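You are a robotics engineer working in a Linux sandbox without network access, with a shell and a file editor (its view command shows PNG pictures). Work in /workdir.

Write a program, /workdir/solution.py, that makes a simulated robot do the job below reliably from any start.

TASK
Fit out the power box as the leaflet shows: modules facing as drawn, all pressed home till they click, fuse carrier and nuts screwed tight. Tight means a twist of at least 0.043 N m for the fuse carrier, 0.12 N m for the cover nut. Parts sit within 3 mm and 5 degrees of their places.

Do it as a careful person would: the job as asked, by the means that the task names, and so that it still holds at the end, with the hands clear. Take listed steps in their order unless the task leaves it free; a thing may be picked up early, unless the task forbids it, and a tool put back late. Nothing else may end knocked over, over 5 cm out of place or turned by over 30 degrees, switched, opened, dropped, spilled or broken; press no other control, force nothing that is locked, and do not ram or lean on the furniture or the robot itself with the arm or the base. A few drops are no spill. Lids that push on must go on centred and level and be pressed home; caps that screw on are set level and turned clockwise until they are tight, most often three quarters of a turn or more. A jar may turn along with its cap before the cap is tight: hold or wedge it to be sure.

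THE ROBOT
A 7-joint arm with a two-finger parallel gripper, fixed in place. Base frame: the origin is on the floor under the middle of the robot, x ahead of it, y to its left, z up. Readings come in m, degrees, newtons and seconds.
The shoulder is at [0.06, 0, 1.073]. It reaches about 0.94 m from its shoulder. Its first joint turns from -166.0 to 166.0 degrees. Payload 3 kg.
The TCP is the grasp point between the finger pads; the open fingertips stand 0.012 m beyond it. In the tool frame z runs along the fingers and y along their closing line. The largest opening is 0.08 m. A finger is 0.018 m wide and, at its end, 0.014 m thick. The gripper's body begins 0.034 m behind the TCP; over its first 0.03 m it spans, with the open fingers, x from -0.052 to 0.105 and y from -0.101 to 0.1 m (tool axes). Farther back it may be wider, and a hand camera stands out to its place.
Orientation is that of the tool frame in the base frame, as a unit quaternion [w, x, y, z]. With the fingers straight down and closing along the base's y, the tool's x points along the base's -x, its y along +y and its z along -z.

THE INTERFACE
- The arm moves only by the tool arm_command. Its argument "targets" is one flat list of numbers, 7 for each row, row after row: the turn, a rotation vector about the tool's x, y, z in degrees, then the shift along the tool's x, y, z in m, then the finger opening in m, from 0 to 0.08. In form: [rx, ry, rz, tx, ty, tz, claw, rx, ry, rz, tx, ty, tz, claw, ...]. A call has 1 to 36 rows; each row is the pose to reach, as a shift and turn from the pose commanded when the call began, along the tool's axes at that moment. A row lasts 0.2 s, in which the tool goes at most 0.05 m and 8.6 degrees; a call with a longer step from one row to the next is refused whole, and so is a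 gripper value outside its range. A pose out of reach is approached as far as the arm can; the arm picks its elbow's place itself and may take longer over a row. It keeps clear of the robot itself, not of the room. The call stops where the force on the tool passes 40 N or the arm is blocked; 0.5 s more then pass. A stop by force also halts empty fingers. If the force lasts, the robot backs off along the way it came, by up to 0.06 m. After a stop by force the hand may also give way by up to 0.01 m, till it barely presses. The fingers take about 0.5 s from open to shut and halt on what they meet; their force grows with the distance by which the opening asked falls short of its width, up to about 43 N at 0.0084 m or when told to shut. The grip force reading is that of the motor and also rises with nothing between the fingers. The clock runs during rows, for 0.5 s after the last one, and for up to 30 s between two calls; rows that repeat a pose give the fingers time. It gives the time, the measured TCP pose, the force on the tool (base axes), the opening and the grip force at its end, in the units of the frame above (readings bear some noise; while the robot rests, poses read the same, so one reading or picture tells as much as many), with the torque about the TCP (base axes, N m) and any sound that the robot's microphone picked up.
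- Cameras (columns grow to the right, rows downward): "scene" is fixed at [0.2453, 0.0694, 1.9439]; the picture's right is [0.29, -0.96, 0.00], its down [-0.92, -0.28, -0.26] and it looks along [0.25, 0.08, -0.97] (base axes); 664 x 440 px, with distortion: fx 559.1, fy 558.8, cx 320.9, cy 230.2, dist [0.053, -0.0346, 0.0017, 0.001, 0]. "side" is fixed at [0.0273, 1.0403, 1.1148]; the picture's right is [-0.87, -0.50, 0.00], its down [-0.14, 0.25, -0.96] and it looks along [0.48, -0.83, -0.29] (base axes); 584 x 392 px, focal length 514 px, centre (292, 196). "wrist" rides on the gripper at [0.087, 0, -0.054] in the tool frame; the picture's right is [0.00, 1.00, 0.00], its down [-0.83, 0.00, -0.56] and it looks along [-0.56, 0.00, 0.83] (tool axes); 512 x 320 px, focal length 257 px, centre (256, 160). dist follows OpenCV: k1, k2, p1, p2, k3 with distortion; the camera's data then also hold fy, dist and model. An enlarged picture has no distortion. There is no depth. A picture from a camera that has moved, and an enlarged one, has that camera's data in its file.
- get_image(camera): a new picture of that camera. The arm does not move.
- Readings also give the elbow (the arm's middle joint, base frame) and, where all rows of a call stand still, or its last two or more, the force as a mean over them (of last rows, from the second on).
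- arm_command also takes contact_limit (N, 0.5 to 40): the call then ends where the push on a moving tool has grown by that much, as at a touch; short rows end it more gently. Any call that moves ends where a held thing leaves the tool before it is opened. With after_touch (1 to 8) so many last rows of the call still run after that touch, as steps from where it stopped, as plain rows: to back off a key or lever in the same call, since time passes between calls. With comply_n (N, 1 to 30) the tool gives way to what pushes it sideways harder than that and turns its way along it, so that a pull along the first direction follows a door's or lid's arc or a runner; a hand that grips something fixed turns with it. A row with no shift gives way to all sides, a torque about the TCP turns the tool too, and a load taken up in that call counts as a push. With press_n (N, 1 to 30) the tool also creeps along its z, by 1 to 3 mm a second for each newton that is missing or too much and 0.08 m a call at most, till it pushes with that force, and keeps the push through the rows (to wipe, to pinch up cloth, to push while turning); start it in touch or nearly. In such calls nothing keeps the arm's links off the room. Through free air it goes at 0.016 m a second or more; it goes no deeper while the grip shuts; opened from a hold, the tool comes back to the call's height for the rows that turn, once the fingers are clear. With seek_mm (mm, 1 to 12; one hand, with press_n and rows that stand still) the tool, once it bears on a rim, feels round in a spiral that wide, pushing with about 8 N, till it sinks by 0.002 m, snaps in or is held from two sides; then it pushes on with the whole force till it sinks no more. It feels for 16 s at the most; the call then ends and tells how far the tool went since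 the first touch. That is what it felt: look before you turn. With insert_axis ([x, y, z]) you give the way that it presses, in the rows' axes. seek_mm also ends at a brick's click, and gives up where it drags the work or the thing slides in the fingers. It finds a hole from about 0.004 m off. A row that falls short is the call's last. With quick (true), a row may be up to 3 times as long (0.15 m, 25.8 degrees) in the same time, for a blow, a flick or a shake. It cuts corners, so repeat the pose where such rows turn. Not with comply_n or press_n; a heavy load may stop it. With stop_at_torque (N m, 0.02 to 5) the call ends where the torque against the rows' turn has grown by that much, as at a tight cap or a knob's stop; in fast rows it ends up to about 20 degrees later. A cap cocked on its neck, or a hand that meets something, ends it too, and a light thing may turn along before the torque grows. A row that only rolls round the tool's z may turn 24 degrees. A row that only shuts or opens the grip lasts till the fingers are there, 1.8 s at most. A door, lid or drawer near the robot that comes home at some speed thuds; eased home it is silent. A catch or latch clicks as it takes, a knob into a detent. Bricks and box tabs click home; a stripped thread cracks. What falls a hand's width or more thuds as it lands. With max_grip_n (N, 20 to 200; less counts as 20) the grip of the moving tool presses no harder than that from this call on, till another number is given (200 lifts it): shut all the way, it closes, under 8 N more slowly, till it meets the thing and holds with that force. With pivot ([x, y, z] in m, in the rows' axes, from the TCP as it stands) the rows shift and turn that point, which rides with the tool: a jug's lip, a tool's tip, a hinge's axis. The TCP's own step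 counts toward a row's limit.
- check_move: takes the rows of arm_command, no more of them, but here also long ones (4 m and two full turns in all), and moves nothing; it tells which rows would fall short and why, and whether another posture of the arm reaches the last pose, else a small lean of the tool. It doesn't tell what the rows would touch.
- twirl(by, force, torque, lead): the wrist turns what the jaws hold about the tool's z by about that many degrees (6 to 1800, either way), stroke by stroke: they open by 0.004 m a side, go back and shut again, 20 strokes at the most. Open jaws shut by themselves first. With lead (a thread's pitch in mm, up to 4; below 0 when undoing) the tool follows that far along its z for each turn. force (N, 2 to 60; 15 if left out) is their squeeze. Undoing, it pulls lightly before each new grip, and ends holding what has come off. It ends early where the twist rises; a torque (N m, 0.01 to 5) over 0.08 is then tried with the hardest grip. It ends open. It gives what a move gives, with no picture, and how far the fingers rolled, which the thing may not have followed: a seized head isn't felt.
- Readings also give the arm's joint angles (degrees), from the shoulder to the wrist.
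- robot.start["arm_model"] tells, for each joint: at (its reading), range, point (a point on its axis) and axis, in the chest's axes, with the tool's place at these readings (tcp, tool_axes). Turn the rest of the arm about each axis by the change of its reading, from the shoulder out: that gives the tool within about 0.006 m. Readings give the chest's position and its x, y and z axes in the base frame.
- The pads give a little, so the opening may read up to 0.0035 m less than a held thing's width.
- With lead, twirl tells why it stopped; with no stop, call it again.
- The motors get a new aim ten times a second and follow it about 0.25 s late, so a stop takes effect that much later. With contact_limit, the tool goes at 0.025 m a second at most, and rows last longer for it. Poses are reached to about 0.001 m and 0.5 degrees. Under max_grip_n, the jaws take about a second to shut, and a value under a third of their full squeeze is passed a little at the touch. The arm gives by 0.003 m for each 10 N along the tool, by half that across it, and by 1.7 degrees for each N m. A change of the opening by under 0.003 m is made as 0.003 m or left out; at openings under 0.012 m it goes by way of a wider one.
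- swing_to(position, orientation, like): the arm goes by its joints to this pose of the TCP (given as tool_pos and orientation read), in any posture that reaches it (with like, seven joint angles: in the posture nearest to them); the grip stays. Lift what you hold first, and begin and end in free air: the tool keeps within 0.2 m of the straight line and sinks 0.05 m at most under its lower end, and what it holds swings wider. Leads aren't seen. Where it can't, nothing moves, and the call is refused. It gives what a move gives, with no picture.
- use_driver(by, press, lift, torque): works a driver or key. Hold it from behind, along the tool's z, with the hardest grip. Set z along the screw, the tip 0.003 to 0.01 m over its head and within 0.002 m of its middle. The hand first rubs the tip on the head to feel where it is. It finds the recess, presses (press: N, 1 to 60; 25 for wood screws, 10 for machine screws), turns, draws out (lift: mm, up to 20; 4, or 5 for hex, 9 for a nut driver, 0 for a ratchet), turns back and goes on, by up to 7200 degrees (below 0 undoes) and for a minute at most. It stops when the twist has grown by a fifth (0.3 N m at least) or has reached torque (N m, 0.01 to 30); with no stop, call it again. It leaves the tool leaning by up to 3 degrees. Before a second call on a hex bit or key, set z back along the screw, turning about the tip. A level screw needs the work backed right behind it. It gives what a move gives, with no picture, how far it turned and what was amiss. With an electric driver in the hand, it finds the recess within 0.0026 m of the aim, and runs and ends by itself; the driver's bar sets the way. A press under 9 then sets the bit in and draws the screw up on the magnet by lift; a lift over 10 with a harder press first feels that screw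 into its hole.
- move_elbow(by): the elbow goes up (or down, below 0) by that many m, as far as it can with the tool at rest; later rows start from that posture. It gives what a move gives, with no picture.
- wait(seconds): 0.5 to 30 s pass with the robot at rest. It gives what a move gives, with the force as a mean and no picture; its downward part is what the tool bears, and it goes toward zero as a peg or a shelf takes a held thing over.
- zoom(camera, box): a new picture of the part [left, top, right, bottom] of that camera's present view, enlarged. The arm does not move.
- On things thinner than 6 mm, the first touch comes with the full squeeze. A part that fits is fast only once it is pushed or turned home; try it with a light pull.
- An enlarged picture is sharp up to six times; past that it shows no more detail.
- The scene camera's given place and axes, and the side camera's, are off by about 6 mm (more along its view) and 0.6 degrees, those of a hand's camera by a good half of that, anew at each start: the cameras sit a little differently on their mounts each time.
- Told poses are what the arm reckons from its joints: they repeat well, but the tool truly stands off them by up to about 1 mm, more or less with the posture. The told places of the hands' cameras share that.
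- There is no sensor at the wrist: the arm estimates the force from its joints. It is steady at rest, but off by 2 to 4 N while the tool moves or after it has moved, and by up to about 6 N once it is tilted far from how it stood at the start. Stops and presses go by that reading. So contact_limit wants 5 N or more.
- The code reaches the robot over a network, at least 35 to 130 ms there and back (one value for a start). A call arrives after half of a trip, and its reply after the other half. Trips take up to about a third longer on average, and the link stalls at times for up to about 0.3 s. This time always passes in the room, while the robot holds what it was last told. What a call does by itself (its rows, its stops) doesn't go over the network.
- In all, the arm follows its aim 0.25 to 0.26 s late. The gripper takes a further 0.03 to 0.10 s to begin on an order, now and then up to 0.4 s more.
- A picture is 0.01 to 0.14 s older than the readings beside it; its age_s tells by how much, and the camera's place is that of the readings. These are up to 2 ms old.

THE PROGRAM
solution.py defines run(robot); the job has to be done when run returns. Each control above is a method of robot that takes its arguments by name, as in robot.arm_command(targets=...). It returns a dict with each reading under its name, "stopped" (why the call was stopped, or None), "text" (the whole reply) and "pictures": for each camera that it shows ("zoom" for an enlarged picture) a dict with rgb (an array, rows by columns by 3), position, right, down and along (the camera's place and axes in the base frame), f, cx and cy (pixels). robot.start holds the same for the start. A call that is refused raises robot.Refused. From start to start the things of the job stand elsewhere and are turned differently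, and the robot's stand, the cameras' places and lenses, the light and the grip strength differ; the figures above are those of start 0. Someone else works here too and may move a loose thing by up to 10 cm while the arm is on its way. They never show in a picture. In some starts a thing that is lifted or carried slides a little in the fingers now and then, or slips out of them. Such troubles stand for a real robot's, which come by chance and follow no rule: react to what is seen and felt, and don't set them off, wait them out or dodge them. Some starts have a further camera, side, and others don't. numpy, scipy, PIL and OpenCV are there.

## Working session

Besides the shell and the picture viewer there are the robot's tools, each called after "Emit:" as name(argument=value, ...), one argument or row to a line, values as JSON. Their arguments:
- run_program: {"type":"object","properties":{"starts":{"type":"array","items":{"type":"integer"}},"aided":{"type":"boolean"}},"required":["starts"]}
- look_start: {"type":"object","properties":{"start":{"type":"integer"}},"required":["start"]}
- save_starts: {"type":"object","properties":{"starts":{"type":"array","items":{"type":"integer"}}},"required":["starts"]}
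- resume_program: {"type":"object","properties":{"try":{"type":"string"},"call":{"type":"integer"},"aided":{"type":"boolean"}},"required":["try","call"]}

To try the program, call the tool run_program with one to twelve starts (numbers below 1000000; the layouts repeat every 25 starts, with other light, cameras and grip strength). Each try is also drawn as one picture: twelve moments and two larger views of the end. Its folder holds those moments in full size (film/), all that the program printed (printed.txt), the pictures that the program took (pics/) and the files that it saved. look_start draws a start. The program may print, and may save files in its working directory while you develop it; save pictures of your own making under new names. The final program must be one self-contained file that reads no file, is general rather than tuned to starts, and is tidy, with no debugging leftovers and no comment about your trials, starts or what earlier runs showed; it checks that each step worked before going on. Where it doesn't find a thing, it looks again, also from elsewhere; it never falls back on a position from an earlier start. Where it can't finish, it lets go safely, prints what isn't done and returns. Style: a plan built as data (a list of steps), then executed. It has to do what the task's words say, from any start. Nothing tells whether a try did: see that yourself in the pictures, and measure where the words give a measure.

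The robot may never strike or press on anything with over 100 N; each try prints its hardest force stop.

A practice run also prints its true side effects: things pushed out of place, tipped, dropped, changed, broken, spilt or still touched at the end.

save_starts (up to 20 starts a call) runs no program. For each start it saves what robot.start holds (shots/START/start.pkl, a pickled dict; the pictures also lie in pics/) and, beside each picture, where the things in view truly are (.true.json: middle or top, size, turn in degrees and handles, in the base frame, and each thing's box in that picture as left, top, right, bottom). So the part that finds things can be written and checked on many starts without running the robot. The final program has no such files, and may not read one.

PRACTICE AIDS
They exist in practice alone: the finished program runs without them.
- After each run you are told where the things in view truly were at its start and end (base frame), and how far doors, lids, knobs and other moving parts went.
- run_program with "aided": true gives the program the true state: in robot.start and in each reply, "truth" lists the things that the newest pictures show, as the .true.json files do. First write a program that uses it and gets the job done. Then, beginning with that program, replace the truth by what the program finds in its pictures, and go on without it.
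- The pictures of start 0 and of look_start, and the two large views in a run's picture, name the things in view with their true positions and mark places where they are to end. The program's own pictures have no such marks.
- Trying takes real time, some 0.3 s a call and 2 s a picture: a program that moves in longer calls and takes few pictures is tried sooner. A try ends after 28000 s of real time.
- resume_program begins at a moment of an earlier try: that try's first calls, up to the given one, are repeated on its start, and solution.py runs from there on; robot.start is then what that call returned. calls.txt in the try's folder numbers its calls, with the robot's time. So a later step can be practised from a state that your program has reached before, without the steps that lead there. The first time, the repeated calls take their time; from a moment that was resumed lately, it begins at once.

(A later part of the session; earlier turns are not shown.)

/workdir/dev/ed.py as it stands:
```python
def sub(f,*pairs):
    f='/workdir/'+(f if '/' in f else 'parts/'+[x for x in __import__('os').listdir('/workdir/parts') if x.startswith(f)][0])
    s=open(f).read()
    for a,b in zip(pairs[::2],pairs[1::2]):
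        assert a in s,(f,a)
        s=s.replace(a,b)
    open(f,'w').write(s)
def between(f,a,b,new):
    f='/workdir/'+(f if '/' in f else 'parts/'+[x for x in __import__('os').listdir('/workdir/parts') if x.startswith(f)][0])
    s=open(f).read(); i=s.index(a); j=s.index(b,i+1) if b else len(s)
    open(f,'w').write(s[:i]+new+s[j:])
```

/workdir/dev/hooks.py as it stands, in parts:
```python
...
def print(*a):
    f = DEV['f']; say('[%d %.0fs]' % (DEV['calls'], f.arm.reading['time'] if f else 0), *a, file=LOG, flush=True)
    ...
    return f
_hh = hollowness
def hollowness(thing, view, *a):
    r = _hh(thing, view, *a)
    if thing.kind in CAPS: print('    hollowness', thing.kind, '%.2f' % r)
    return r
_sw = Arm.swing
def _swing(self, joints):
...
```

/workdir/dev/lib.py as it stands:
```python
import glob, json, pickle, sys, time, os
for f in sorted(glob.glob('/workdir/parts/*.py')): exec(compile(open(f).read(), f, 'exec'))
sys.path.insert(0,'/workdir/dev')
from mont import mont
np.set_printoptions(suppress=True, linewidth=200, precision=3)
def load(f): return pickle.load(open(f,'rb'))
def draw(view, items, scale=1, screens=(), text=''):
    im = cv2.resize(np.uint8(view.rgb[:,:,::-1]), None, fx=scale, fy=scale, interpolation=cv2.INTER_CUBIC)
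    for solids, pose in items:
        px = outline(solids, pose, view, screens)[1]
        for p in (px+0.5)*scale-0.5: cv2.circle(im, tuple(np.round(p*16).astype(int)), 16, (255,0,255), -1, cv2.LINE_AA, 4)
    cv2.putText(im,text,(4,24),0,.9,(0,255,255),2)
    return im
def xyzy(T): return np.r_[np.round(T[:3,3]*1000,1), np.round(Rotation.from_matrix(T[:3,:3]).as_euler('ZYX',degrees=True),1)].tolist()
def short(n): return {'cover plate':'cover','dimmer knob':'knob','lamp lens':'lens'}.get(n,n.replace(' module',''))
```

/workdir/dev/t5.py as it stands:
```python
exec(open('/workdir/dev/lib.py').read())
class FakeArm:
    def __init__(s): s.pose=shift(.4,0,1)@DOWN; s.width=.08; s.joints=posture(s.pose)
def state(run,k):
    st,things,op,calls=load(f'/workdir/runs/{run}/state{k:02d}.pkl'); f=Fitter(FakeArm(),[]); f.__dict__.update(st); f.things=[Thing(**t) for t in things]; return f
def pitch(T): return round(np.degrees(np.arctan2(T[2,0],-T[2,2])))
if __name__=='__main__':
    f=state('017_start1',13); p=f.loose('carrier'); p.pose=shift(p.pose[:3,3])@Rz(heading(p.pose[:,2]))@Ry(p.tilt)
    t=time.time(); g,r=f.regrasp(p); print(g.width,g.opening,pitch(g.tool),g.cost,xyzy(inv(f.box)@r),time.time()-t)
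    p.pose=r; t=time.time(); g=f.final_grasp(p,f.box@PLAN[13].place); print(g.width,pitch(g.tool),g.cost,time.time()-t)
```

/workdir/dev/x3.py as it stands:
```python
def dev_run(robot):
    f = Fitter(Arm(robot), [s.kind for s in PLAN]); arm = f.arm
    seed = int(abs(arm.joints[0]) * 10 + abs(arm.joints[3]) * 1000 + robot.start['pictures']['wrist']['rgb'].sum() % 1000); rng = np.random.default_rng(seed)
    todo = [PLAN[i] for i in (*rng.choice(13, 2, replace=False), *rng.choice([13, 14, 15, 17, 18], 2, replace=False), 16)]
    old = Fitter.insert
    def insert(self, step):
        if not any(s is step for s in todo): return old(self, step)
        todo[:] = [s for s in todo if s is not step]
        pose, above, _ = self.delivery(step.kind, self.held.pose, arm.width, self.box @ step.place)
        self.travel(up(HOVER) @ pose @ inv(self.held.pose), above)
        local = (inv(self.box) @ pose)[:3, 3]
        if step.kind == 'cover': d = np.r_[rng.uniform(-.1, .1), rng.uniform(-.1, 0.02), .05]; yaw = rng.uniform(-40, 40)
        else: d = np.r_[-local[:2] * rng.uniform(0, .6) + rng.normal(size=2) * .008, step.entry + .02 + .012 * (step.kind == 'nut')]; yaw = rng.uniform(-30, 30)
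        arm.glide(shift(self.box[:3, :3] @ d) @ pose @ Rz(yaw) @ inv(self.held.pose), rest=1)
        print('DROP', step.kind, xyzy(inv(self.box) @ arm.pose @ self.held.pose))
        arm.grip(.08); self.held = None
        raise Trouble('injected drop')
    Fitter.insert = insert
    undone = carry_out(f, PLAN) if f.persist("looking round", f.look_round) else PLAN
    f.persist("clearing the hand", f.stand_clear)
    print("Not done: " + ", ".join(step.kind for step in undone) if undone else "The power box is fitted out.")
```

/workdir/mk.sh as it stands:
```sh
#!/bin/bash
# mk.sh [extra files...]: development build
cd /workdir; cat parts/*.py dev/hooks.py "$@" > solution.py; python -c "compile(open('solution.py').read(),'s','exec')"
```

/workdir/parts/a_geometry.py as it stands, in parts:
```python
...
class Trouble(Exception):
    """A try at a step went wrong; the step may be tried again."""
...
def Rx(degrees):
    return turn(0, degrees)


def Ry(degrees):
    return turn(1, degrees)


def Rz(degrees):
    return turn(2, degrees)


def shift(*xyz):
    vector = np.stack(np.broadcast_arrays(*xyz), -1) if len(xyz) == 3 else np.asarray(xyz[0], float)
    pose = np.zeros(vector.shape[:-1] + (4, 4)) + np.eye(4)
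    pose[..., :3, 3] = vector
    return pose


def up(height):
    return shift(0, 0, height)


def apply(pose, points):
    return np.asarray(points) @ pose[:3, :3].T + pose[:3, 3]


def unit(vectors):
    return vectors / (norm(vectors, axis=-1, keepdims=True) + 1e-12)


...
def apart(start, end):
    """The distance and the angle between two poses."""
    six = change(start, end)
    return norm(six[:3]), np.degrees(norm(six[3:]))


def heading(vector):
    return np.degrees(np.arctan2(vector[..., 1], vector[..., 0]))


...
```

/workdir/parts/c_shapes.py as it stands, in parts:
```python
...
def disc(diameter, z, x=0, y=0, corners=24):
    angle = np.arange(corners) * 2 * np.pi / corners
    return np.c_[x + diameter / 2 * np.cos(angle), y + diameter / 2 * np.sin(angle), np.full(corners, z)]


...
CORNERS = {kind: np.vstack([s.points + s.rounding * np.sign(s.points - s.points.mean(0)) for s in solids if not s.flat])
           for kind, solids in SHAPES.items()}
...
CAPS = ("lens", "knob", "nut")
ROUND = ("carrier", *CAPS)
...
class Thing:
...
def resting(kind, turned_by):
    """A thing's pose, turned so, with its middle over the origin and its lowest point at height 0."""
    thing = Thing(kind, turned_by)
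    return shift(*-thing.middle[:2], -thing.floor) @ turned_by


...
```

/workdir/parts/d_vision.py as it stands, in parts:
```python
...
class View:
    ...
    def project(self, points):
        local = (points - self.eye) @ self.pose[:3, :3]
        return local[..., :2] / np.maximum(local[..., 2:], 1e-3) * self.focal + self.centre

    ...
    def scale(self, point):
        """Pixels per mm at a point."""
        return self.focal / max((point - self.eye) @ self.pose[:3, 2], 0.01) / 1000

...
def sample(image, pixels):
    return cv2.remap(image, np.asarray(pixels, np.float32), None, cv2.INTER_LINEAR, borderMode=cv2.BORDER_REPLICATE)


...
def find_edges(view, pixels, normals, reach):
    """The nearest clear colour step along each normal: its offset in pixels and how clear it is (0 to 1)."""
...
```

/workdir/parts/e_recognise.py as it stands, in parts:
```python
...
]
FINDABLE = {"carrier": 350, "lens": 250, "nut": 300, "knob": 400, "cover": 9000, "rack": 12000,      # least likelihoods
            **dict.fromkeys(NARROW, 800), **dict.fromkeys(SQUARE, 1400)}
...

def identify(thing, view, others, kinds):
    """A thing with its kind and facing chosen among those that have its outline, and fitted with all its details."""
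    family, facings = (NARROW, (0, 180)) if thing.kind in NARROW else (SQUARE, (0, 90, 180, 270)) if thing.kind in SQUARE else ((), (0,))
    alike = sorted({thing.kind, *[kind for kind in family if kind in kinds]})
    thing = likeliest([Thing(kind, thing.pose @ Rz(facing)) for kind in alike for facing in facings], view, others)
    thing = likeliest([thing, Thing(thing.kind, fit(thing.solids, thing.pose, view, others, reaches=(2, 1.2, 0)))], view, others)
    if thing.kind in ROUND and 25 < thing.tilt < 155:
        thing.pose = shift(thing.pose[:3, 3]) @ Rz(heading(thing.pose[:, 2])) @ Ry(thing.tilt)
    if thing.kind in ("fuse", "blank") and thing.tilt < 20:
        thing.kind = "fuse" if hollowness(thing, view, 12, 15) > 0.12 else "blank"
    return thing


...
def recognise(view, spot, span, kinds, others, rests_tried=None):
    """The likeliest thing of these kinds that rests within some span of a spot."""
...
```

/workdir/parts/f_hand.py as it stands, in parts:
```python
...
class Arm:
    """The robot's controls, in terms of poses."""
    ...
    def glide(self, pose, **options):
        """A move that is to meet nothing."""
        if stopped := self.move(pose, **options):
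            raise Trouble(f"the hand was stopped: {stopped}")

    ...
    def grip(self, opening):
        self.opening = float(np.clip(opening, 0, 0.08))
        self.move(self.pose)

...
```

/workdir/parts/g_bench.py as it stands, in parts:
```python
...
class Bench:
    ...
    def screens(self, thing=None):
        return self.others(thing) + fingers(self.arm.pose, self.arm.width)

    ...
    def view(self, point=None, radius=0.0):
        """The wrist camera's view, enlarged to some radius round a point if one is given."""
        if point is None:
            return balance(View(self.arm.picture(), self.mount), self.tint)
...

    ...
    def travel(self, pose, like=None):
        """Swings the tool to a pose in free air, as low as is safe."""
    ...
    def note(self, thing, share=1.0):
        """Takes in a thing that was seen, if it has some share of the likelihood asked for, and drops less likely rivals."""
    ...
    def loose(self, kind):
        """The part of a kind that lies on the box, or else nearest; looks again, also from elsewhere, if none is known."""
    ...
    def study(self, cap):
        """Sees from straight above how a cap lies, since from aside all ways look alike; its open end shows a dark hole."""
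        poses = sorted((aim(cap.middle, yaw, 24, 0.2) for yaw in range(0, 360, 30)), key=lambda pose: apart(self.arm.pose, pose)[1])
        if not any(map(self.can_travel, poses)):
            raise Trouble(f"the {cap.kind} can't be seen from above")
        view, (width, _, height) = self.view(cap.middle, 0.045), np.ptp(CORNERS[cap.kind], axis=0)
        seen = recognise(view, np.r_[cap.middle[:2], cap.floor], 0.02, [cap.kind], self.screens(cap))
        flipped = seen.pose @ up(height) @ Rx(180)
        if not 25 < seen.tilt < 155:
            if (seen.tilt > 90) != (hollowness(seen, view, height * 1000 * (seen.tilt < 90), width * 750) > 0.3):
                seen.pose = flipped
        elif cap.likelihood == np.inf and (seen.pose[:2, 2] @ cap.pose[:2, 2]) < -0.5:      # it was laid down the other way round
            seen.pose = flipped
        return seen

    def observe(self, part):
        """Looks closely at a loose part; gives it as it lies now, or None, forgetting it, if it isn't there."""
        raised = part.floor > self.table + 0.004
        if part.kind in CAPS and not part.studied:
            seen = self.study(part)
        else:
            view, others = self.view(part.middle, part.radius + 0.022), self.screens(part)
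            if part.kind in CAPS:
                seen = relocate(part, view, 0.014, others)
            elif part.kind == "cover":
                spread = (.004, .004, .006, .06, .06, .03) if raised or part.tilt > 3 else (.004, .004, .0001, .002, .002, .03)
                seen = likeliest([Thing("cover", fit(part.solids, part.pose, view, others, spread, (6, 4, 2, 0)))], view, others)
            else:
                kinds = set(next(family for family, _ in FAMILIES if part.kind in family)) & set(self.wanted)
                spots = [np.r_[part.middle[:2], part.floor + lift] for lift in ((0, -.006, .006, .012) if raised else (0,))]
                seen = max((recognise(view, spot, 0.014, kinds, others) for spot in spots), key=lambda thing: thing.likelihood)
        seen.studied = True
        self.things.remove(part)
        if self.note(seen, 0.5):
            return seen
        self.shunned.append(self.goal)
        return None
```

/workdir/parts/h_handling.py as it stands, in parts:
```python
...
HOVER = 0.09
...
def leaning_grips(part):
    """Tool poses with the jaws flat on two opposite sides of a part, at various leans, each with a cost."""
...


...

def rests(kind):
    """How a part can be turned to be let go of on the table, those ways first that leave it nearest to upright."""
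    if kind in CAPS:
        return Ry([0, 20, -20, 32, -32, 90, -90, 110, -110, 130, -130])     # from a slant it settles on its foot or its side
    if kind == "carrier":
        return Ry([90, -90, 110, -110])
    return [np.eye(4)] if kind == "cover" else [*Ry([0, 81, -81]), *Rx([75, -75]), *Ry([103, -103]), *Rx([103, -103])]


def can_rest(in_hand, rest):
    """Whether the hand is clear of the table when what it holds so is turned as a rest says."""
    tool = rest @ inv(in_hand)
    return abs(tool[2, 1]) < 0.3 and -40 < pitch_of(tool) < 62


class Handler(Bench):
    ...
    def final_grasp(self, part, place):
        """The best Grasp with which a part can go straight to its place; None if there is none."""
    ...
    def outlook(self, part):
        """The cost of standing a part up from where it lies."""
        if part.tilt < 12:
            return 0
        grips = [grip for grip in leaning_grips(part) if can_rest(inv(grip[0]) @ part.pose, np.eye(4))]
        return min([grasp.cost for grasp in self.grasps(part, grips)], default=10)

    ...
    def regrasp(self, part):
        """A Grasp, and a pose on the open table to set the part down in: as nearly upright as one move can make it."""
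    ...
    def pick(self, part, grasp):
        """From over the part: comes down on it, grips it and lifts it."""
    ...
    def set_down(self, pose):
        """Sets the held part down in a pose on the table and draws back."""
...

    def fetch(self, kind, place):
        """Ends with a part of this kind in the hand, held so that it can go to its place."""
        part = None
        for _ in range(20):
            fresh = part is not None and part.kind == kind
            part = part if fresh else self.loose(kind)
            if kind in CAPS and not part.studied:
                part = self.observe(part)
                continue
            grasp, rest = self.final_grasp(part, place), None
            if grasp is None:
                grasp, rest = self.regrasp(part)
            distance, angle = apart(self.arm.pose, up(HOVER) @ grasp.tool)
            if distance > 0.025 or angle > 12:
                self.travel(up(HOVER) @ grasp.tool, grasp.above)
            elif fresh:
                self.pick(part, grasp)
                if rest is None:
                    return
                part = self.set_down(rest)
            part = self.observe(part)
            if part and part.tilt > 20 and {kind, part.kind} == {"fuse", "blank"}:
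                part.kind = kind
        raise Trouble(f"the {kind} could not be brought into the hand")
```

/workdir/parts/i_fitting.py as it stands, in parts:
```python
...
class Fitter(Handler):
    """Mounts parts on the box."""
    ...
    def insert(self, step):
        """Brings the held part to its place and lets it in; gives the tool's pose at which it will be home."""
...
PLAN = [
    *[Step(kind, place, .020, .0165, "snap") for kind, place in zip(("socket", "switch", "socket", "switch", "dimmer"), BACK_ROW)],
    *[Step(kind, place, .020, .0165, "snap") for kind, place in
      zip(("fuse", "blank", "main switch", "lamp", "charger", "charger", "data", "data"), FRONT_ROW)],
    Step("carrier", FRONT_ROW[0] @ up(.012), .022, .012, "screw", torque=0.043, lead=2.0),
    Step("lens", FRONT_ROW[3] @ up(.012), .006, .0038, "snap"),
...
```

```bash
cd /workdir && cat > /tmp/e6.py <<'EOF'
import sys; sys.path.insert(0,'/workdir/dev')
from ed import *
between('e','def hollowness(','def identify(','''def has_hole(thing, view):
    """Whether the middle of a module's face is darker than the rest of it."""
    middle, around = (sample(view.tints, view.project(apply(thing.pose, disc(d, 12) / 1000))[None])[0, :, 0] for d in (4, 15))
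    return np.median(middle) < np.median(around) - 0.12


def is_open(cap, view):
    """Whether the rim of a hole shows all round in the upper end of a standing cap."""
    rim = view.project(apply(cap.pose, disc(0.0065, CORNERS[cap.kind][:, 2].max() * (cap.tilt < 90))))
    return np.percentile(find_edges(view, rim, unit(rim - rim.mean(0)), view.scale(cap.middle))[1], 25) > 0.6


''')
sub('e','"fuse" if hollowness(thing, view, 12, 15) > 0.12 else','"fuse" if has_hole(thing, view) else','"knob": 400','"knob": 330')
between('g','        view, (width, _, height) =','    def observe(','''        view = self.view(cap.middle, 0.045)
        seen = recognise(view, np.r_[cap.middle[:2], cap.floor], 0.02, [cap.kind], self.screens(cap))
        if 25 < seen.tilt < 155:
            mistaken = cap.likelihood == np.inf and seen.pose[:2, 2] @ cap.pose[:2, 2] < -0.5       # it was laid down otherwise
        else:
            mistaken = is_open(seen, view) != (seen.tilt > 90)
        if mistaken:
            seen.pose = seen.pose @ up(CORNERS[cap.kind][:, 2].max()) @ Rx(180)
        return seen

''')
sub('g','its open end shows a dark hole.','only its foot has a hole.','if self.note(seen, 0.5):','if self.note(seen, 0.3 if part.kind in CAPS else 0.5):')
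between('h','def rests(','def can_rest(','''def rests(kind):
    """How a part can be turned to be let go of on the table, those ways first that leave it nearest to upright."""
    if kind in ROUND:       # from a slant, a cap settles on its foot or on its side
        slants = (90, -90, 110, -110) if kind == "carrier" else (0, 20, -20, 32, -32, 90, -90, 110, -110, 125, -125)
        return [Ry(slant) @ Rz(spin) for slant in slants for spin in range(0, 180, 30)]
    return [np.eye(4)] if kind == "cover" else [*Ry([0, 81, -81]), *Rx([75, -75]), *Ry([103, -103]), *Rx([103, -103])]


''')
sub('h','''        """The cost of standing a part up from where it lies."""
        if part.tilt < 12:
            return 0
        grips = [grip for grip in leaning_grips(part) if can_rest(inv(grip[0]) @ part.pose, np.eye(4))]
''','''        """The cost of standing a part up from where it lies, or of laying it down if it is upside down."""
        if part.tilt < 12:
            return 0
        goals = rests(part.kind) if part.tilt > 155 else [np.eye(4)]
        grips = [grip for grip in leaning_grips(part) if any(can_rest(inv(grip[0]) @ part.pose, goal) for goal in goals)]
''')
between('h','    def fetch(',None,'''    def fetch(self, kind, place):
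        """Ends with a part of this kind in the hand, held so that it can go to its place."""
        part, looks = None, 0       # looks counts the close ones since the part last moved
        for _ in range(20):
            if part is None or part.kind != kind:
                part, looks = self.loose(kind), 0
            if kind not in CAPS or part.studied:
                grasp, rest = self.final_grasp(part, place), None
                if grasp is None:
                    grasp, rest = self.regrasp(part)
                distance, angle = apart(self.arm.pose, up(HOVER) @ grasp.tool)
                there = distance < 0.025 and angle < 12
                if not there:
                    self.travel(up(HOVER) @ grasp.tool, grasp.above)
                if looks >= (1 if there else 3):
                    self.pick(part, grasp)
                    if rest is None:
                        return
                    part, looks = self.set_down(rest), 0
            part, looks = self.observe(part), looks + 1
            if part and part.tilt > 20 and {kind, part.kind} == {"fuse", "blank"}:
                part.kind = kind
        raise Trouble(f"the {kind} could not be brought into the hand")
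''')
between('dev/hooks.py','_hh = hollowness','_sw = Arm.swing','''_hh = is_open
def is_open(thing, view):
    r = _hh(thing, view); print('    hollowness', thing.kind, int(r)); return r
''')
EOF
python /tmp/e6.py; cat > /tmp/t.py <<'EOF'
exec(open('/workdir/dev/t5.py').read().split("if __name__")[0])
f=state('027_start11',15)
f.things=[t for t in f.things if t.kind not in ('knob',)]
for kind in CAPS+('carrier',):
  for xy in ((175,-100),(-300,100),(499,-73),(0,0)):
    pose=f.box@shift(xy[0]/1000,xy[1]/1000,-.045 if xy[0] else 0)@Rz(45)@resting(kind,Rx(180)); p=Thing(kind,pose); out=[]; t=time.time()
    for i in range(4):
        if f.final_grasp(p,f.box@PLAN[15].place) : break
        g,r=f.regrasp(p); q=Thing(kind,r); out.append('P%d>%d tilt%d'%(pitch(g.tool),pitch(r@inv(p.pose)@g.tool),q.tilt))
        tl=0 if q.tilt<40 else 90 if q.tilt<140 else 180
        p=Thing(kind,shift(*q.middle[:2],f.table)@Rz(heading(r[:,2]))@resting(kind,Ry(tl)))
    print(kind,xy,out,'%.0fs'%(time.time()-t))
EOF
OMP_NUM_THREADS=1 timeout 570 python /tmp/t.py
```

```text
lens (175, -100) ['P-25>45 tilt110', 'P-25>45 tilt19'] 30s
lens (-300, 100) ['P45>-25 tilt110', 'P45>-25 tilt19'] 29s
lens (499, -73) ['P-25>45 tilt110', 'P25>25 tilt90', 'P-25>45 tilt19'] 18s
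lens (0, 0) ['P0>0 tilt179', 'P45>-25 tilt110', 'P45>-25 tilt19'] 85s
knob (175, -100) ['P-25>45 tilt110', 'P-25>45 tilt19'] 34s
knob (-300, 100) ['P-25>45 tilt110', 'P-25>45 tilt19'] 34s
knob (499, -73) ['P-25>45 tilt110', 'P25>25 tilt90', 'P-25>45 tilt19'] 24s
knob (0, 0) ['P0>0 tilt179', 'P45>-25 tilt110', 'P45>-25 tilt19'] 102s
nut (175, -100) ['P-25>45 tilt110', 'P-25>45 tilt19'] 36s
nut (-300, 100) ['P45>-25 tilt110', 'P45>-25 tilt19'] 27s
nut (499, -73) ['P-25>45 tilt110', 'P25>25 tilt90', 'P-25>45 tilt19'] 18s
nut (0, 0) ['P0>0 tilt179', 'P45>-25 tilt110', 'P45>-25 tilt19'] 68s
carrier (175, -100) ['P-25>45 tilt110'] 4s
carrier (-300, 100) ['P45>-25 tilt110'] 5s
carrier (499, -73) ['P-25>45 tilt110', 'P35>35 tilt90'] 8s
carrier (0, 0) ['P0>0 tilt179', 'P45>-25 tilt110'] 39s
```

```bash
cd /workdir && python - <<'EOF'
import sys; sys.path.insert(0,'/workdir/dev')
from ed import *
sub('dev/x3.py','(*rng.choice(13, 2, replace=False), *rng.choice([13, 14, 15, 17, 18], 2, replace=False), 16)','(*rng.choice([0, 2, 4, 5, 6, 7, 8, 9, 10, 11, 12], 2, replace=False), 13, *rng.choice([14, 15, 17, 18], 2, replace=False), 16)',
"        arm.glide(shift(self.box[:3, :3] @ d)","        if step.kind != 'cover' and rng.random() < .3: d = np.r_[rng.normal(size=2) * .001, step.entry + .007]; yaw = 0\n        arm.glide(shift(self.box[:3, :3] @ d)",
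"rng.uniform(-.1, 0.02)","rng.uniform(-.06, 0.02)",
"    old = Fitter.insert\n","    old = Fitter.insert; globals()['TRIES'] = 6\n")
EOF
./mk.sh dev/x3.py; rm -rf runs/00* runs/01[0-6]*
```

```text
(no output)
```

Emit:
run_program(
  starts=[18,19,20,21,22,16,24,13],
)

```text
start 18: the program ran to its end; ended at 2281 s after 1056 calls; force stops 0; side effects: none; picture: runs/029_start18/film.png
truly, at the start (base frame, m): cover plate middle [0.735, 0.249, 0.753], turned -131.0 degrees; socket module middle [0.387, 0.68, 0.756], turned 111.0 degrees; switch module middle [0.116, 0.533, 0.75], turned 135.0 degrees; socket module middle [0.431, 0.259, 0.756], turned -34.0 degrees; switch module middle [0.343, 0.391, 0.75], turned 23.0 degrees; dimmer module middle [0.197, 0.546, 0.76], turned 155.0 degrees; fuse module middle [0.409, 0.491, 0.752], turned 110.0 degrees; blank module middle [0.149, 0.688, 0.75], turned 105.0 degrees; main switch module middle [0.229, 0.71, 0.75], turned -114.0 degrees; lamp module middle [0.185, 0.794, 0.751], turned 94.0 degrees; charger module middle [0.091, 0.614, 0.75], turned -101.0 degrees; charger module middle [0.515, 0.582, 0.75], turned -17.0 degrees; data module middle [0.348, 0.607, 0.75], turned 85.0 degrees; data module middle [0.316, 0.783, 0.75], turned -87.0 degrees; dimmer knob middle [0.502, 0.153, 0.776], turned -124.0 degrees; lamp lens middle [0.539, 0.127, 0.774], turned -124.0 degrees
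truly, at the end (base frame, m): cover plate middle [0.526, 0.384, 0.798], turned 135.0 degrees; socket module middle [0.553, 0.412, 0.781], turned -45.0 degrees; switch module middle [0.578, 0.388, 0.783], turned -45.0 degrees; socket module middle [0.504, 0.46, 0.781], turned -45.0 degrees; switch module middle [0.529, 0.436, 0.783], turned -45.0 degrees; dimmer module middle [0.602, 0.363, 0.786], turned -45.0 degrees; fuse module middle [0.441, 0.413, 0.781], turned -45.0 degrees; blank module middle [0.457, 0.398, 0.781], turned 135.0 degrees; main switch module middle [0.474, 0.381, 0.783], turned -45.0 degrees; lamp module middle [0.49, 0.365, 0.784], turned 135.0 degrees; charger module middle [0.506, 0.349, 0.781], turned -45.0 degrees; charger module middle [0.523, 0.332, 0.781], turned -45.0 degrees; data module middle [0.539, 0.316, 0.781], turned -45.0 degrees; data module middle [0.555, 0.3, 0.781], turned -45.0 degrees; dimmer knob middle [0.602, 0.363, 0.805], turned 80.0 degrees; lamp lens middle [0.49, 0.365, 0.804], turned -19.0 degrees

start 19: the program ran to its end; ended at 786 s after 361 calls; force stops 0; side effects: none; picture: runs/029_start19/film.png
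truly, at the start (base frame, m): cover plate middle [0.62, -0.305, 0.753], turned 179.0 degrees; socket module middle [0.597, 0.461, 0.756], turned 101.0 degrees; switch module middle [0.486, 0.375, 0.75], turned 83.0 degrees; socket module middle [0.354, 0.322, 0.756], turned -48.0 degrees; switch module middle [0.534, 0.16, 0.75], turned 33.0 degrees; dimmer module middle [0.458, 0.216, 0.76], turned -66.0 degrees; fuse module middle [0.689, 0.347, 0.751], turned 9.0 degrees; blank module middle [0.373, -0.092, 0.75], turned -80.0 degrees; main switch module middle [0.414, 0.48, 0.75], turned -177.0 degrees; lamp module middle [0.348, 0.112, 0.751], turned 22.0 degrees; charger module middle [0.345, 0.468, 0.75], turned -136.0 degrees; charger module middle [0.342, -0.028, 0.75], turned -118.0 degrees; data module middle [0.586, 0.258, 0.75], turned -37.0 degrees; data module middle [0.605, 0.108, 0.75], turned -173.0 degrees; dimmer knob middle [0.367, -0.169, 0.776], turned 174.0 degrees; lamp lens middle [0.362, -0.213, 0.774], turned 174.0 degrees
truly, at the end (base frame, m): cover plate middle [0.62, -0.305, 0.753], turned 179.0 degrees; socket module middle [0.343, 0.325, 0.756], turned -11.0 degrees; switch module middle [0.486, 0.375, 0.75], turned 83.0 degrees; socket module middle [0.53, 0.07, 0.792], turned -90.0 degrees; switch module middle [0.534, 0.16, 0.75], turned 33.0 degrees; dimmer module middle [0.458, 0.216, 0.76], turned -66.0 degrees; fuse module middle [0.689, 0.347, 0.751], turned 9.0 degrees; blank module middle [0.373, -0.092, 0.75], turned -80.0 degrees; main switch module middle [0.414, 0.48, 0.75], turned -177.0 degrees; lamp module middle [0.348, 0.112, 0.751], turned 22.0 degrees; charger module middle [0.345, 0.468, 0.75], turned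 -136.0 degrees; charger module middle [0.342, -0.028, 0.75], turned -118.0 degrees; data module middle [0.586, 0.258, 0.75], turned -37.0 degrees; data module middle [0.605, 0.108, 0.75], turned -173.0 degrees; dimmer knob middle [0.367, -0.169, 0.776], turned 174.0 degrees; lamp lens middle [0.362, -0.213, 0.774], turned 174.0 degrees

start 20: the program ran to its end; ended at 2289 s after 1318 calls; force stops 0; side effects: none; picture: runs/029_start20/film.png
truly, at the start (base frame, m): cover plate middle [0.737, 0.253, 0.753], turned -76.0 degrees; socket module middle [0.375, 0.601, 0.756], turned -108.0 degrees; switch module middle [0.253, 0.834, 0.75], turned 134.0 degrees; socket module middle [0.109, 0.76, 0.756], turned 131.0 degrees; switch module middle [0.18, 0.631, 0.75], turned 0.0 degrees; dimmer module middle [-0.021, 0.771, 0.76], turned -150.0 degrees; fuse module middle [-0.065, 0.707, 0.751], turned 143.0 degrees; blank module middle [0.033, 0.44, 0.75], turned 136.0 degrees; main switch module middle [0.227, 0.304, 0.75], turned -112.0 degrees; lamp module middle [0.249, 0.586, 0.751], turned -20.0 degrees; charger module middle [0.136, 0.567, 0.75], turned -30.0 degrees; charger module middle [0.219, 0.717, 0.75], turned 50.0 degrees; data module middle [0.173, 0.493, 0.75], turned -61.0 degrees; data module middle [0.024, 0.588, 0.75], turned -2.0 degrees; dimmer knob middle [0.4, 0.166, 0.776], turned -135.0 degrees; lamp lens middle [0.432, 0.134, 0.774], turned -135.0 degrees
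truly, at the end (base frame, m): cover plate middle [0.737, 0.253, 0.753], turned -76.0 degrees; socket module middle [0.327, 0.496, 0.781], turned -45.0 degrees; switch module middle [0.401, 0.423, 0.783], turned -45.0 degrees; socket module middle [0.376, 0.447, 0.781], turned -45.0 degrees; switch module middle [0.352, 0.472, 0.783], turned -45.0 degrees; dimmer module middle [0.425, 0.398, 0.786], turned -45.0 degrees; fuse module middle [0.264, 0.449, 0.781], turned 135.0 degrees; blank module middle [0.281, 0.433, 0.781], turned -45.0 degrees; main switch module middle [0.297, 0.417, 0.783], turned -45.0 degrees; lamp module middle [0.313, 0.4, 0.784], turned 135.0 degrees; charger module middle [0.33, 0.384, 0.781], turned 135.0 degrees; charger module middle [0.346, 0.368, 0.781], turned 135.0 degrees; data module middle [0.362, 0.351, 0.781], turned -45.0 degrees; data module middle [0.378, 0.335, 0.781], turned -45.0 degrees; dimmer knob middle [0.4, 0.166, 0.776], turned -135.0 degrees; lamp lens middle [0.432, 0.134, 0.774], turned -135.0 degrees

start 21: the program ran to its end; ended at 2225 s after 1234 calls; force stops 0; side effects: none; picture: runs/029_start21/film.png
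truly, at the start (base frame, m): cover plate middle [0.761, 0.273, 0.753], turned 17.0 degrees; socket module middle [0.241, 0.699, 0.756], turned -55.0 degrees; switch module middle [0.239, 0.816, 0.75], turned -177.0 degrees; socket module middle [0.108, 0.83, 0.756], turned -105.0 degrees; switch module middle [0.323, 0.245, 0.75], turned -159.0 degrees; dimmer module middle [0.062, 0.648, 0.76], turned 46.0 degrees; fuse module middle [0.142, 0.561, 0.751], turned 154.0 degrees; blank module middle [0.04, 0.744, 0.75], turned 31.0 degrees; main switch module middle [0.338, 0.775, 0.75], turned 102.0 degrees; lamp module middle [0.154, 0.436, 0.751], turned 100.0 degrees; charger module middle [0.02, 0.583, 0.75], turned 49.0 degrees; charger module middle [0.38, 0.635, 0.75], turned -133.0 degrees; data module middle [0.216, 0.354, 0.75], turned 150.0 degrees; data module middle [0.116, 0.689, 0.75], turned 73.0 degrees; dimmer knob middle [0.442, 0.214, 0.776], turned -140.0 degrees; lamp lens middle [0.47, 0.18, 0.774], turned -140.0 degrees
truly, at the end (base frame, m): cover plate middle [0.761, 0.273, 0.753], turned 17.0 degrees; socket module middle [0.363, 0.531, 0.781], turned -45.0 degrees; switch module middle [0.436, 0.458, 0.783], turned -45.0 degrees; socket module middle [0.411, 0.482, 0.781], turned -45.0 degrees; switch module middle [0.387, 0.507, 0.783], turned -45.0 degrees; dimmer module middle [0.46, 0.434, 0.786], turned -45.0 degrees; fuse module middle [0.299, 0.485, 0.785], turned 135.0 degrees; blank module middle [0.316, 0.467, 0.784], turned -45.0 degrees; main switch module middle [0.333, 0.451, 0.784], turned -45.0 degrees; lamp module middle [0.349, 0.435, 0.785], turned 135.0 degrees; charger module middle [0.365, 0.419, 0.781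], turned 135.0 degrees; charger module middle [0.381, 0.403, 0.781], turned -45.0 degrees; data module middle [0.397, 0.387, 0.781], turned -45.0 degrees; data module middle [0.414, 0.371, 0.781], turned -45.0 degrees; dimmer knob middle [0.442, 0.214, 0.776], turned -140.0 degrees; lamp lens middle [0.47, 0.18, 0.774], turned -140.0 degrees

start 22: the program ran to its end; ended at 2078 s after 1297 calls; force stops 0; side effects: none; picture: runs/029_start22/film.png
truly, at the start (base frame, m): cover plate middle [0.09, -0.69, 0.753], turned 64.0 degrees; socket module middle [0.599, -0.085, 0.756], turned -60.0 degrees; switch module middle [0.659, -0.023, 0.75], turned -173.0 degrees; socket module middle [0.471, -0.259, 0.756], turned -175.0 degrees; switch module middle [0.389, -0.073, 0.75], turned 4.0 degrees; dimmer module middle [0.668, -0.213, 0.76], turned -91.0 degrees; fuse module middle [0.368, -0.196, 0.751], turned -52.0 degrees; blank module middle [0.157, -0.291, 0.75], turned -179.0 degrees; main switch module middle [0.614, 0.025, 0.75], turned -63.0 degrees; lamp module middle [0.2, -0.178, 0.751], turned -151.0 degrees; charger module middle [0.511, -0.011, 0.75], turned -27.0 degrees; charger module middle [0.445, 0.03, 0.75], turned 74.0 degrees; data module middle [0.546, -0.204, 0.75], turned 14.0 degrees; data module middle [0.526, -0.317, 0.75], turned 179.0 degrees; dimmer knob middle [0.017, -0.438, 0.776], turned 125.0 degrees; lamp lens middle [-0.02, -0.464, 0.774], turned 125.0 degrees
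truly, at the end (base frame, m): cover plate middle [0.148, -0.299, 0.774], turned 30.0 degrees; socket module middle [0.341, -0.412, 0.781], turned -135.0 degrees; switch module middle [0.317, -0.436, 0.783], turned -135.0 degrees; socket module middle [0.39, -0.363, 0.781], turned -135.0 degrees; switch module middle [0.366, -0.388, 0.783], turned -135.0 degrees; dimmer module middle [0.292, -0.46, 0.786], turned -135.0 degrees; fuse module middle [0.343, -0.299, 0.781], turned 45.0 degrees; blank module middle [0.327, -0.316, 0.781], turned 45.0 degrees; main switch module middle [0.31, -0.332, 0.783], turned -135.0 degrees; lamp module middle [0.294, -0.349, 0.784], turned -135.0 degrees; charger module middle [0.262, -0.381, 0.781], turned 45.0 degrees; charger module middle [0.278, -0.365, 0.782], turned 45.0 degrees; data module middle [0.245, -0.397, 0.781], turned 45.0 degrees; data module middle [0.229, -0.414, 0.781], turned -135.0 degrees; dimmer knob middle [0.292, -0.46, 0.805], turned 123.0 degrees; lamp lens middle [0.294, -0.349, 0.804], turned -101.0 degrees

start 16: the program ran to its end; ended at 1231 s after 656 calls; force stops 0; side effects: none; picture: runs/029_start16/film.png
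truly, at the start (base frame, m): cover plate middle [0.589, -0.289, 0.753], turned 74.0 degrees; socket module middle [0.69, 0.468, 0.756], turned -172.0 degrees; switch module middle [0.464, 0.048, 0.75], turned 179.0 degrees; socket module middle [0.557, 0.458, 0.756], turned 105.0 degrees; switch module middle [0.483, 0.441, 0.75], turned 128.0 degrees; dimmer module middle [0.534, 0.292, 0.76], turned 73.0 degrees; fuse module middle [0.546, 0.634, 0.751], turned 62.0 degrees; blank module middle [0.455, 0.298, 0.75], turned 31.0 degrees; main switch module middle [0.383, 0.274, 0.75], turned 8.0 degrees; lamp module middle [0.612, 0.258, 0.751], turned 54.0 degrees; charger module middle [0.859, 0.383, 0.75], turned 163.0 degrees; charger module middle [0.389, 0.406, 0.75], turned 116.0 degrees; data module middle [0.439, 0.522, 0.75], turned 47.0 degrees; data module middle [0.664, 0.357, 0.75], turned 55.0 degrees; dimmer knob middle [0.4, -0.141, 0.776], turned -170.0 degrees; lamp lens middle [0.408, -0.185, 0.774], turned -170.0 degrees
truly, at the end (base frame, m): cover plate middle [0.589, -0.289, 0.753], turned 74.0 degrees; socket module middle [0.632, 0.1, 0.781], turned -90.0 degrees; switch module middle [0.633, 0.065, 0.783], turned -90.0 degrees; socket module middle [0.632, 0.169, 0.781], turned -90.0 degrees; switch module middle [0.633, 0.134, 0.783], turned -90.0 degrees; dimmer module middle [0.632, 0.031, 0.786], turned -90.0 degrees; fuse module middle [0.554, 0.18, 0.781], turned 90.0 degrees; blank module middle [0.555, 0.157, 0.781], turned 90.0 degrees; main switch module middle [0.555, 0.134, 0.783], turned -90.0 degrees; lamp module middle [0.555, 0.111, 0.784], turned -90.0 degrees; charger module middle [0.864, 0.395, 0.75], turned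 170.0 degrees; charger module middle [0.555, 0.088, 0.781], turned 90.0 degrees; data module middle [0.439, 0.522, 0.75], turned 47.0 degrees; data module middle [0.664, 0.357, 0.75], turned 55.0 degrees; dimmer knob middle [0.4, -0.141, 0.776], turned -170.0 degrees; lamp lens middle [0.408, -0.185, 0.774], turned -170.0 degrees

start 24: the program ran to its end; ended at 2543 s after 1092 calls; force stops 0; side effects: none; picture: runs/029_start24/film.png
truly, at the start (base frame, m): cover plate middle [0.623, -0.205, 0.753], turned -86.0 degrees; socket module middle [0.557, 0.355, 0.756], turned -171.0 degrees; switch module middle [0.562, 0.643, 0.75], turned 39.0 degrees; socket module middle [0.503, 0.469, 0.756], turned 135.0 degrees; switch module middle [0.462, 0.037, 0.75], turned 147.0 degrees; dimmer module middle [0.717, 0.571, 0.76], turned -48.0 degrees; fuse module middle [0.511, 0.284, 0.751], turned -91.0 degrees; blank module middle [0.801, 0.31, 0.75], turned -161.0 degrees; main switch module middle [0.776, 0.479, 0.75], turned -151.0 degrees; lamp module middle [0.699, 0.246, 0.751], turned -140.0 degrees; charger module middle [0.423, 0.372, 0.75], turned 125.0 degrees; charger module middle [0.625, 0.327, 0.75], turned 125.0 degrees; data module middle [0.413, 0.272, 0.75], turned 145.0 degrees; data module middle [0.658, 0.414, 0.75], turned -109.0 degrees; dimmer knob middle [0.393, -0.048, 0.776], turned -153.0 degrees; lamp lens middle [0.413, -0.088, 0.774], turned -153.0 degrees
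truly, at the end (base frame, m): cover plate middle [0.593, 0.1, 0.798], turned 90.0 degrees; socket module middle [0.633, 0.169, 0.781], turned -90.0 degrees; switch module middle [0.633, 0.065, 0.783], turned -90.0 degrees; socket module middle [0.632, 0.1, 0.781], turned -90.0 degrees; switch module middle [0.633, 0.134, 0.783], turned -90.0 degrees; dimmer module middle [0.632, 0.031, 0.786], turned -90.0 degrees; fuse module middle [0.554, 0.18, 0.781], turned -90.0 degrees; blank module middle [0.555, 0.157, 0.781], turned 90.0 degrees; main switch module middle [0.555, 0.134, 0.783], turned -90.0 degrees; lamp module middle [0.555, 0.111, 0.784], turned 90.0 degrees; charger module middle [0.555, 0.088, 0.781], turned 90.0 degrees; charger module middle [0.555, 0.065, 0.781], turned -90.0 degrees; data module middle [0.555, 0.042, 0.781], turned -90.0 degrees; data module middle [0.555, 0.019, 0.781], turned -90.0 degrees; dimmer knob middle [0.632, 0.031, 0.805], turned -9.0 degrees; lamp lens middle [0.555, 0.111, 0.804], turned -33.0 degrees

start 13: the program ran to its end; ended at 2376 s after 1318 calls; force stops 0; side effects: none; picture: runs/029_start13/film.png
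truly, at the start (base frame, m): cover plate middle [0.768, 0.27, 0.753], turned -58.0 degrees; socket module middle [0.387, 0.292, 0.756], turned -149.0 degrees; switch module middle [0.453, 0.608, 0.75], turned -66.0 degrees; socket module middle [0.3, 0.552, 0.756], turned -17.0 degrees; switch module middle [0.21, 0.533, 0.75], turned -124.0 degrees; dimmer module middle [0.3, 0.832, 0.76], turned -31.0 degrees; fuse module middle [0.147, 0.594, 0.751], turned 108.0 degrees; blank module middle [0.375, 0.659, 0.75], turned -36.0 degrees; main switch module middle [0.065, 0.769, 0.75], turned -54.0 degrees; lamp module middle [0.281, 0.766, 0.751], turned 47.0 degrees; charger module middle [0.244, 0.465, 0.75], turned -178.0 degrees; charger module middle [0.033, 0.59, 0.75], turned -159.0 degrees; data module middle [0.173, 0.77, 0.75], turned -126.0 degrees; data module middle [0.115, 0.491, 0.75], turned 165.0 degrees; dimmer knob middle [0.5, 0.178, 0.776], turned -144.0 degrees; lamp lens middle [0.526, 0.142, 0.774], turned -144.0 degrees
truly, at the end (base frame, m): cover plate middle [0.768, 0.27, 0.753], turned -58.0 degrees; socket module middle [0.433, 0.531, 0.781], turned -45.0 degrees; switch module middle [0.507, 0.459, 0.783], turned -45.0 degrees; socket module middle [0.482, 0.482, 0.781], turned -45.0 degrees; switch module middle [0.458, 0.507, 0.783], turned -45.0 degrees; dimmer module middle [0.531, 0.434, 0.786], turned -45.0 degrees; fuse module middle [0.37, 0.484, 0.781], turned 135.0 degrees; blank module middle [0.387, 0.468, 0.781], turned 135.0 degrees; main switch module middle [0.403, 0.452, 0.783], turned -45.0 degrees; lamp module middle [0.419, 0.436, 0.784], turned 135.0 degrees; charger module middle [0.436, 0.419, 0.781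], turned 135.0 degrees; charger module middle [0.452, 0.403, 0.781], turned 135.0 degrees; data module middle [0.484, 0.371, 0.781], turned -45.0 degrees; data module middle [0.468, 0.387, 0.781], turned -45.0 degrees; dimmer knob middle [0.5, 0.178, 0.776], turned -144.0 degrees; lamp lens middle [0.526, 0.142, 0.774], turned -144.0 degrees
```

```bash
cd /workdir; ls; ls parts dev; wc -l parts/*.py; cat dev/sm.sh; cat dev/sl.sh; cat mk.sh
```

```text
dev
mk.sh
parts
pics
runs
shots
solution.py
start0
v
dev:
_resume.py
_x.py
base.py
boxes.pkl
cal0.pkl
collect.py
cr.py
cs.py
ed.py
g1.py
h1.py
hooks.py
kin_test.py
lib.py
m1.py
m2.py
m3.py
m4.py
m5.py
m6.py
mont.py
ov.py
px.py
r1.py
r2.py
r3.py
r4.py
res.py
s1.py
sl.sh
sm.sh
t1.py
t10.py
t11.py
t12.py
t2.py
t3.py
t4.py
t5.py
t6.py
t7.py
t8.py
t9.py
tools.py
truthfits.pkl
vis.py
x1.py
x2.py
x3.py
x4.py

parts:
a_geometry.py
b_arm.py
c_shapes.py
d_vision.py
e_recognise.py
f_hand.py
g_bench.py
h_handling.py
i_fitting.py
  107 parts/a_geometry.py
   60 parts/b_arm.py
  171 parts/c_shapes.py
  167 parts/d_vision.py
  213 parts/e_recognise.py
  129 parts/f_hand.py
  263 parts/g_bench.py
  307 parts/h_handling.py
  213 parts/i_fitting.py
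 1630 total
#!/bin/bash
for d in /workdir/runs/$1_*; do echo "== $(basename $d) $(grep -c CONFIRM $d/log.txt) done; $(tail -n 2 $d/log.txt | head -1 | cut -c1-70)"; grep -E "try [0-9]+:|Traceback|Error" $d/log.txt | sed -E 's/^\[([0-9]+) [0-9]+s\]/\1/; s/try [0-9]+: //; s/the hand was stopped: (stopped in row [0-9]+: )?//' | cut -c1-70 | awk '{k=$0; sub(/^[0-9]+ /,"",k); if(k==p){n++} else {if(n>0)printf " (x%d more)",n; printf "%s%s", (NR>1?"; ":""), $0; n=0}; p=k} END{if(n>0)printf " (x%d more)",n; print ""}'; done
#!/bin/bash
# sl.sh RUN_startS A B
awk -v a=$2 -v b=$3 '{n=substr($1,2)+0} n>=a && n<=b' /workdir/runs/$1/log.txt | sed -E 's/^\[([0-9]+) [0-9]+s\] +/\1 /' | cut -c1-${4:-150}
#!/bin/bash
# mk.sh [extra files...]: development build
cd /workdir; cat parts/*.py dev/hooks.py "$@" > solution.py; python -c "compile(open('solution.py').read(),'s','exec')"
```

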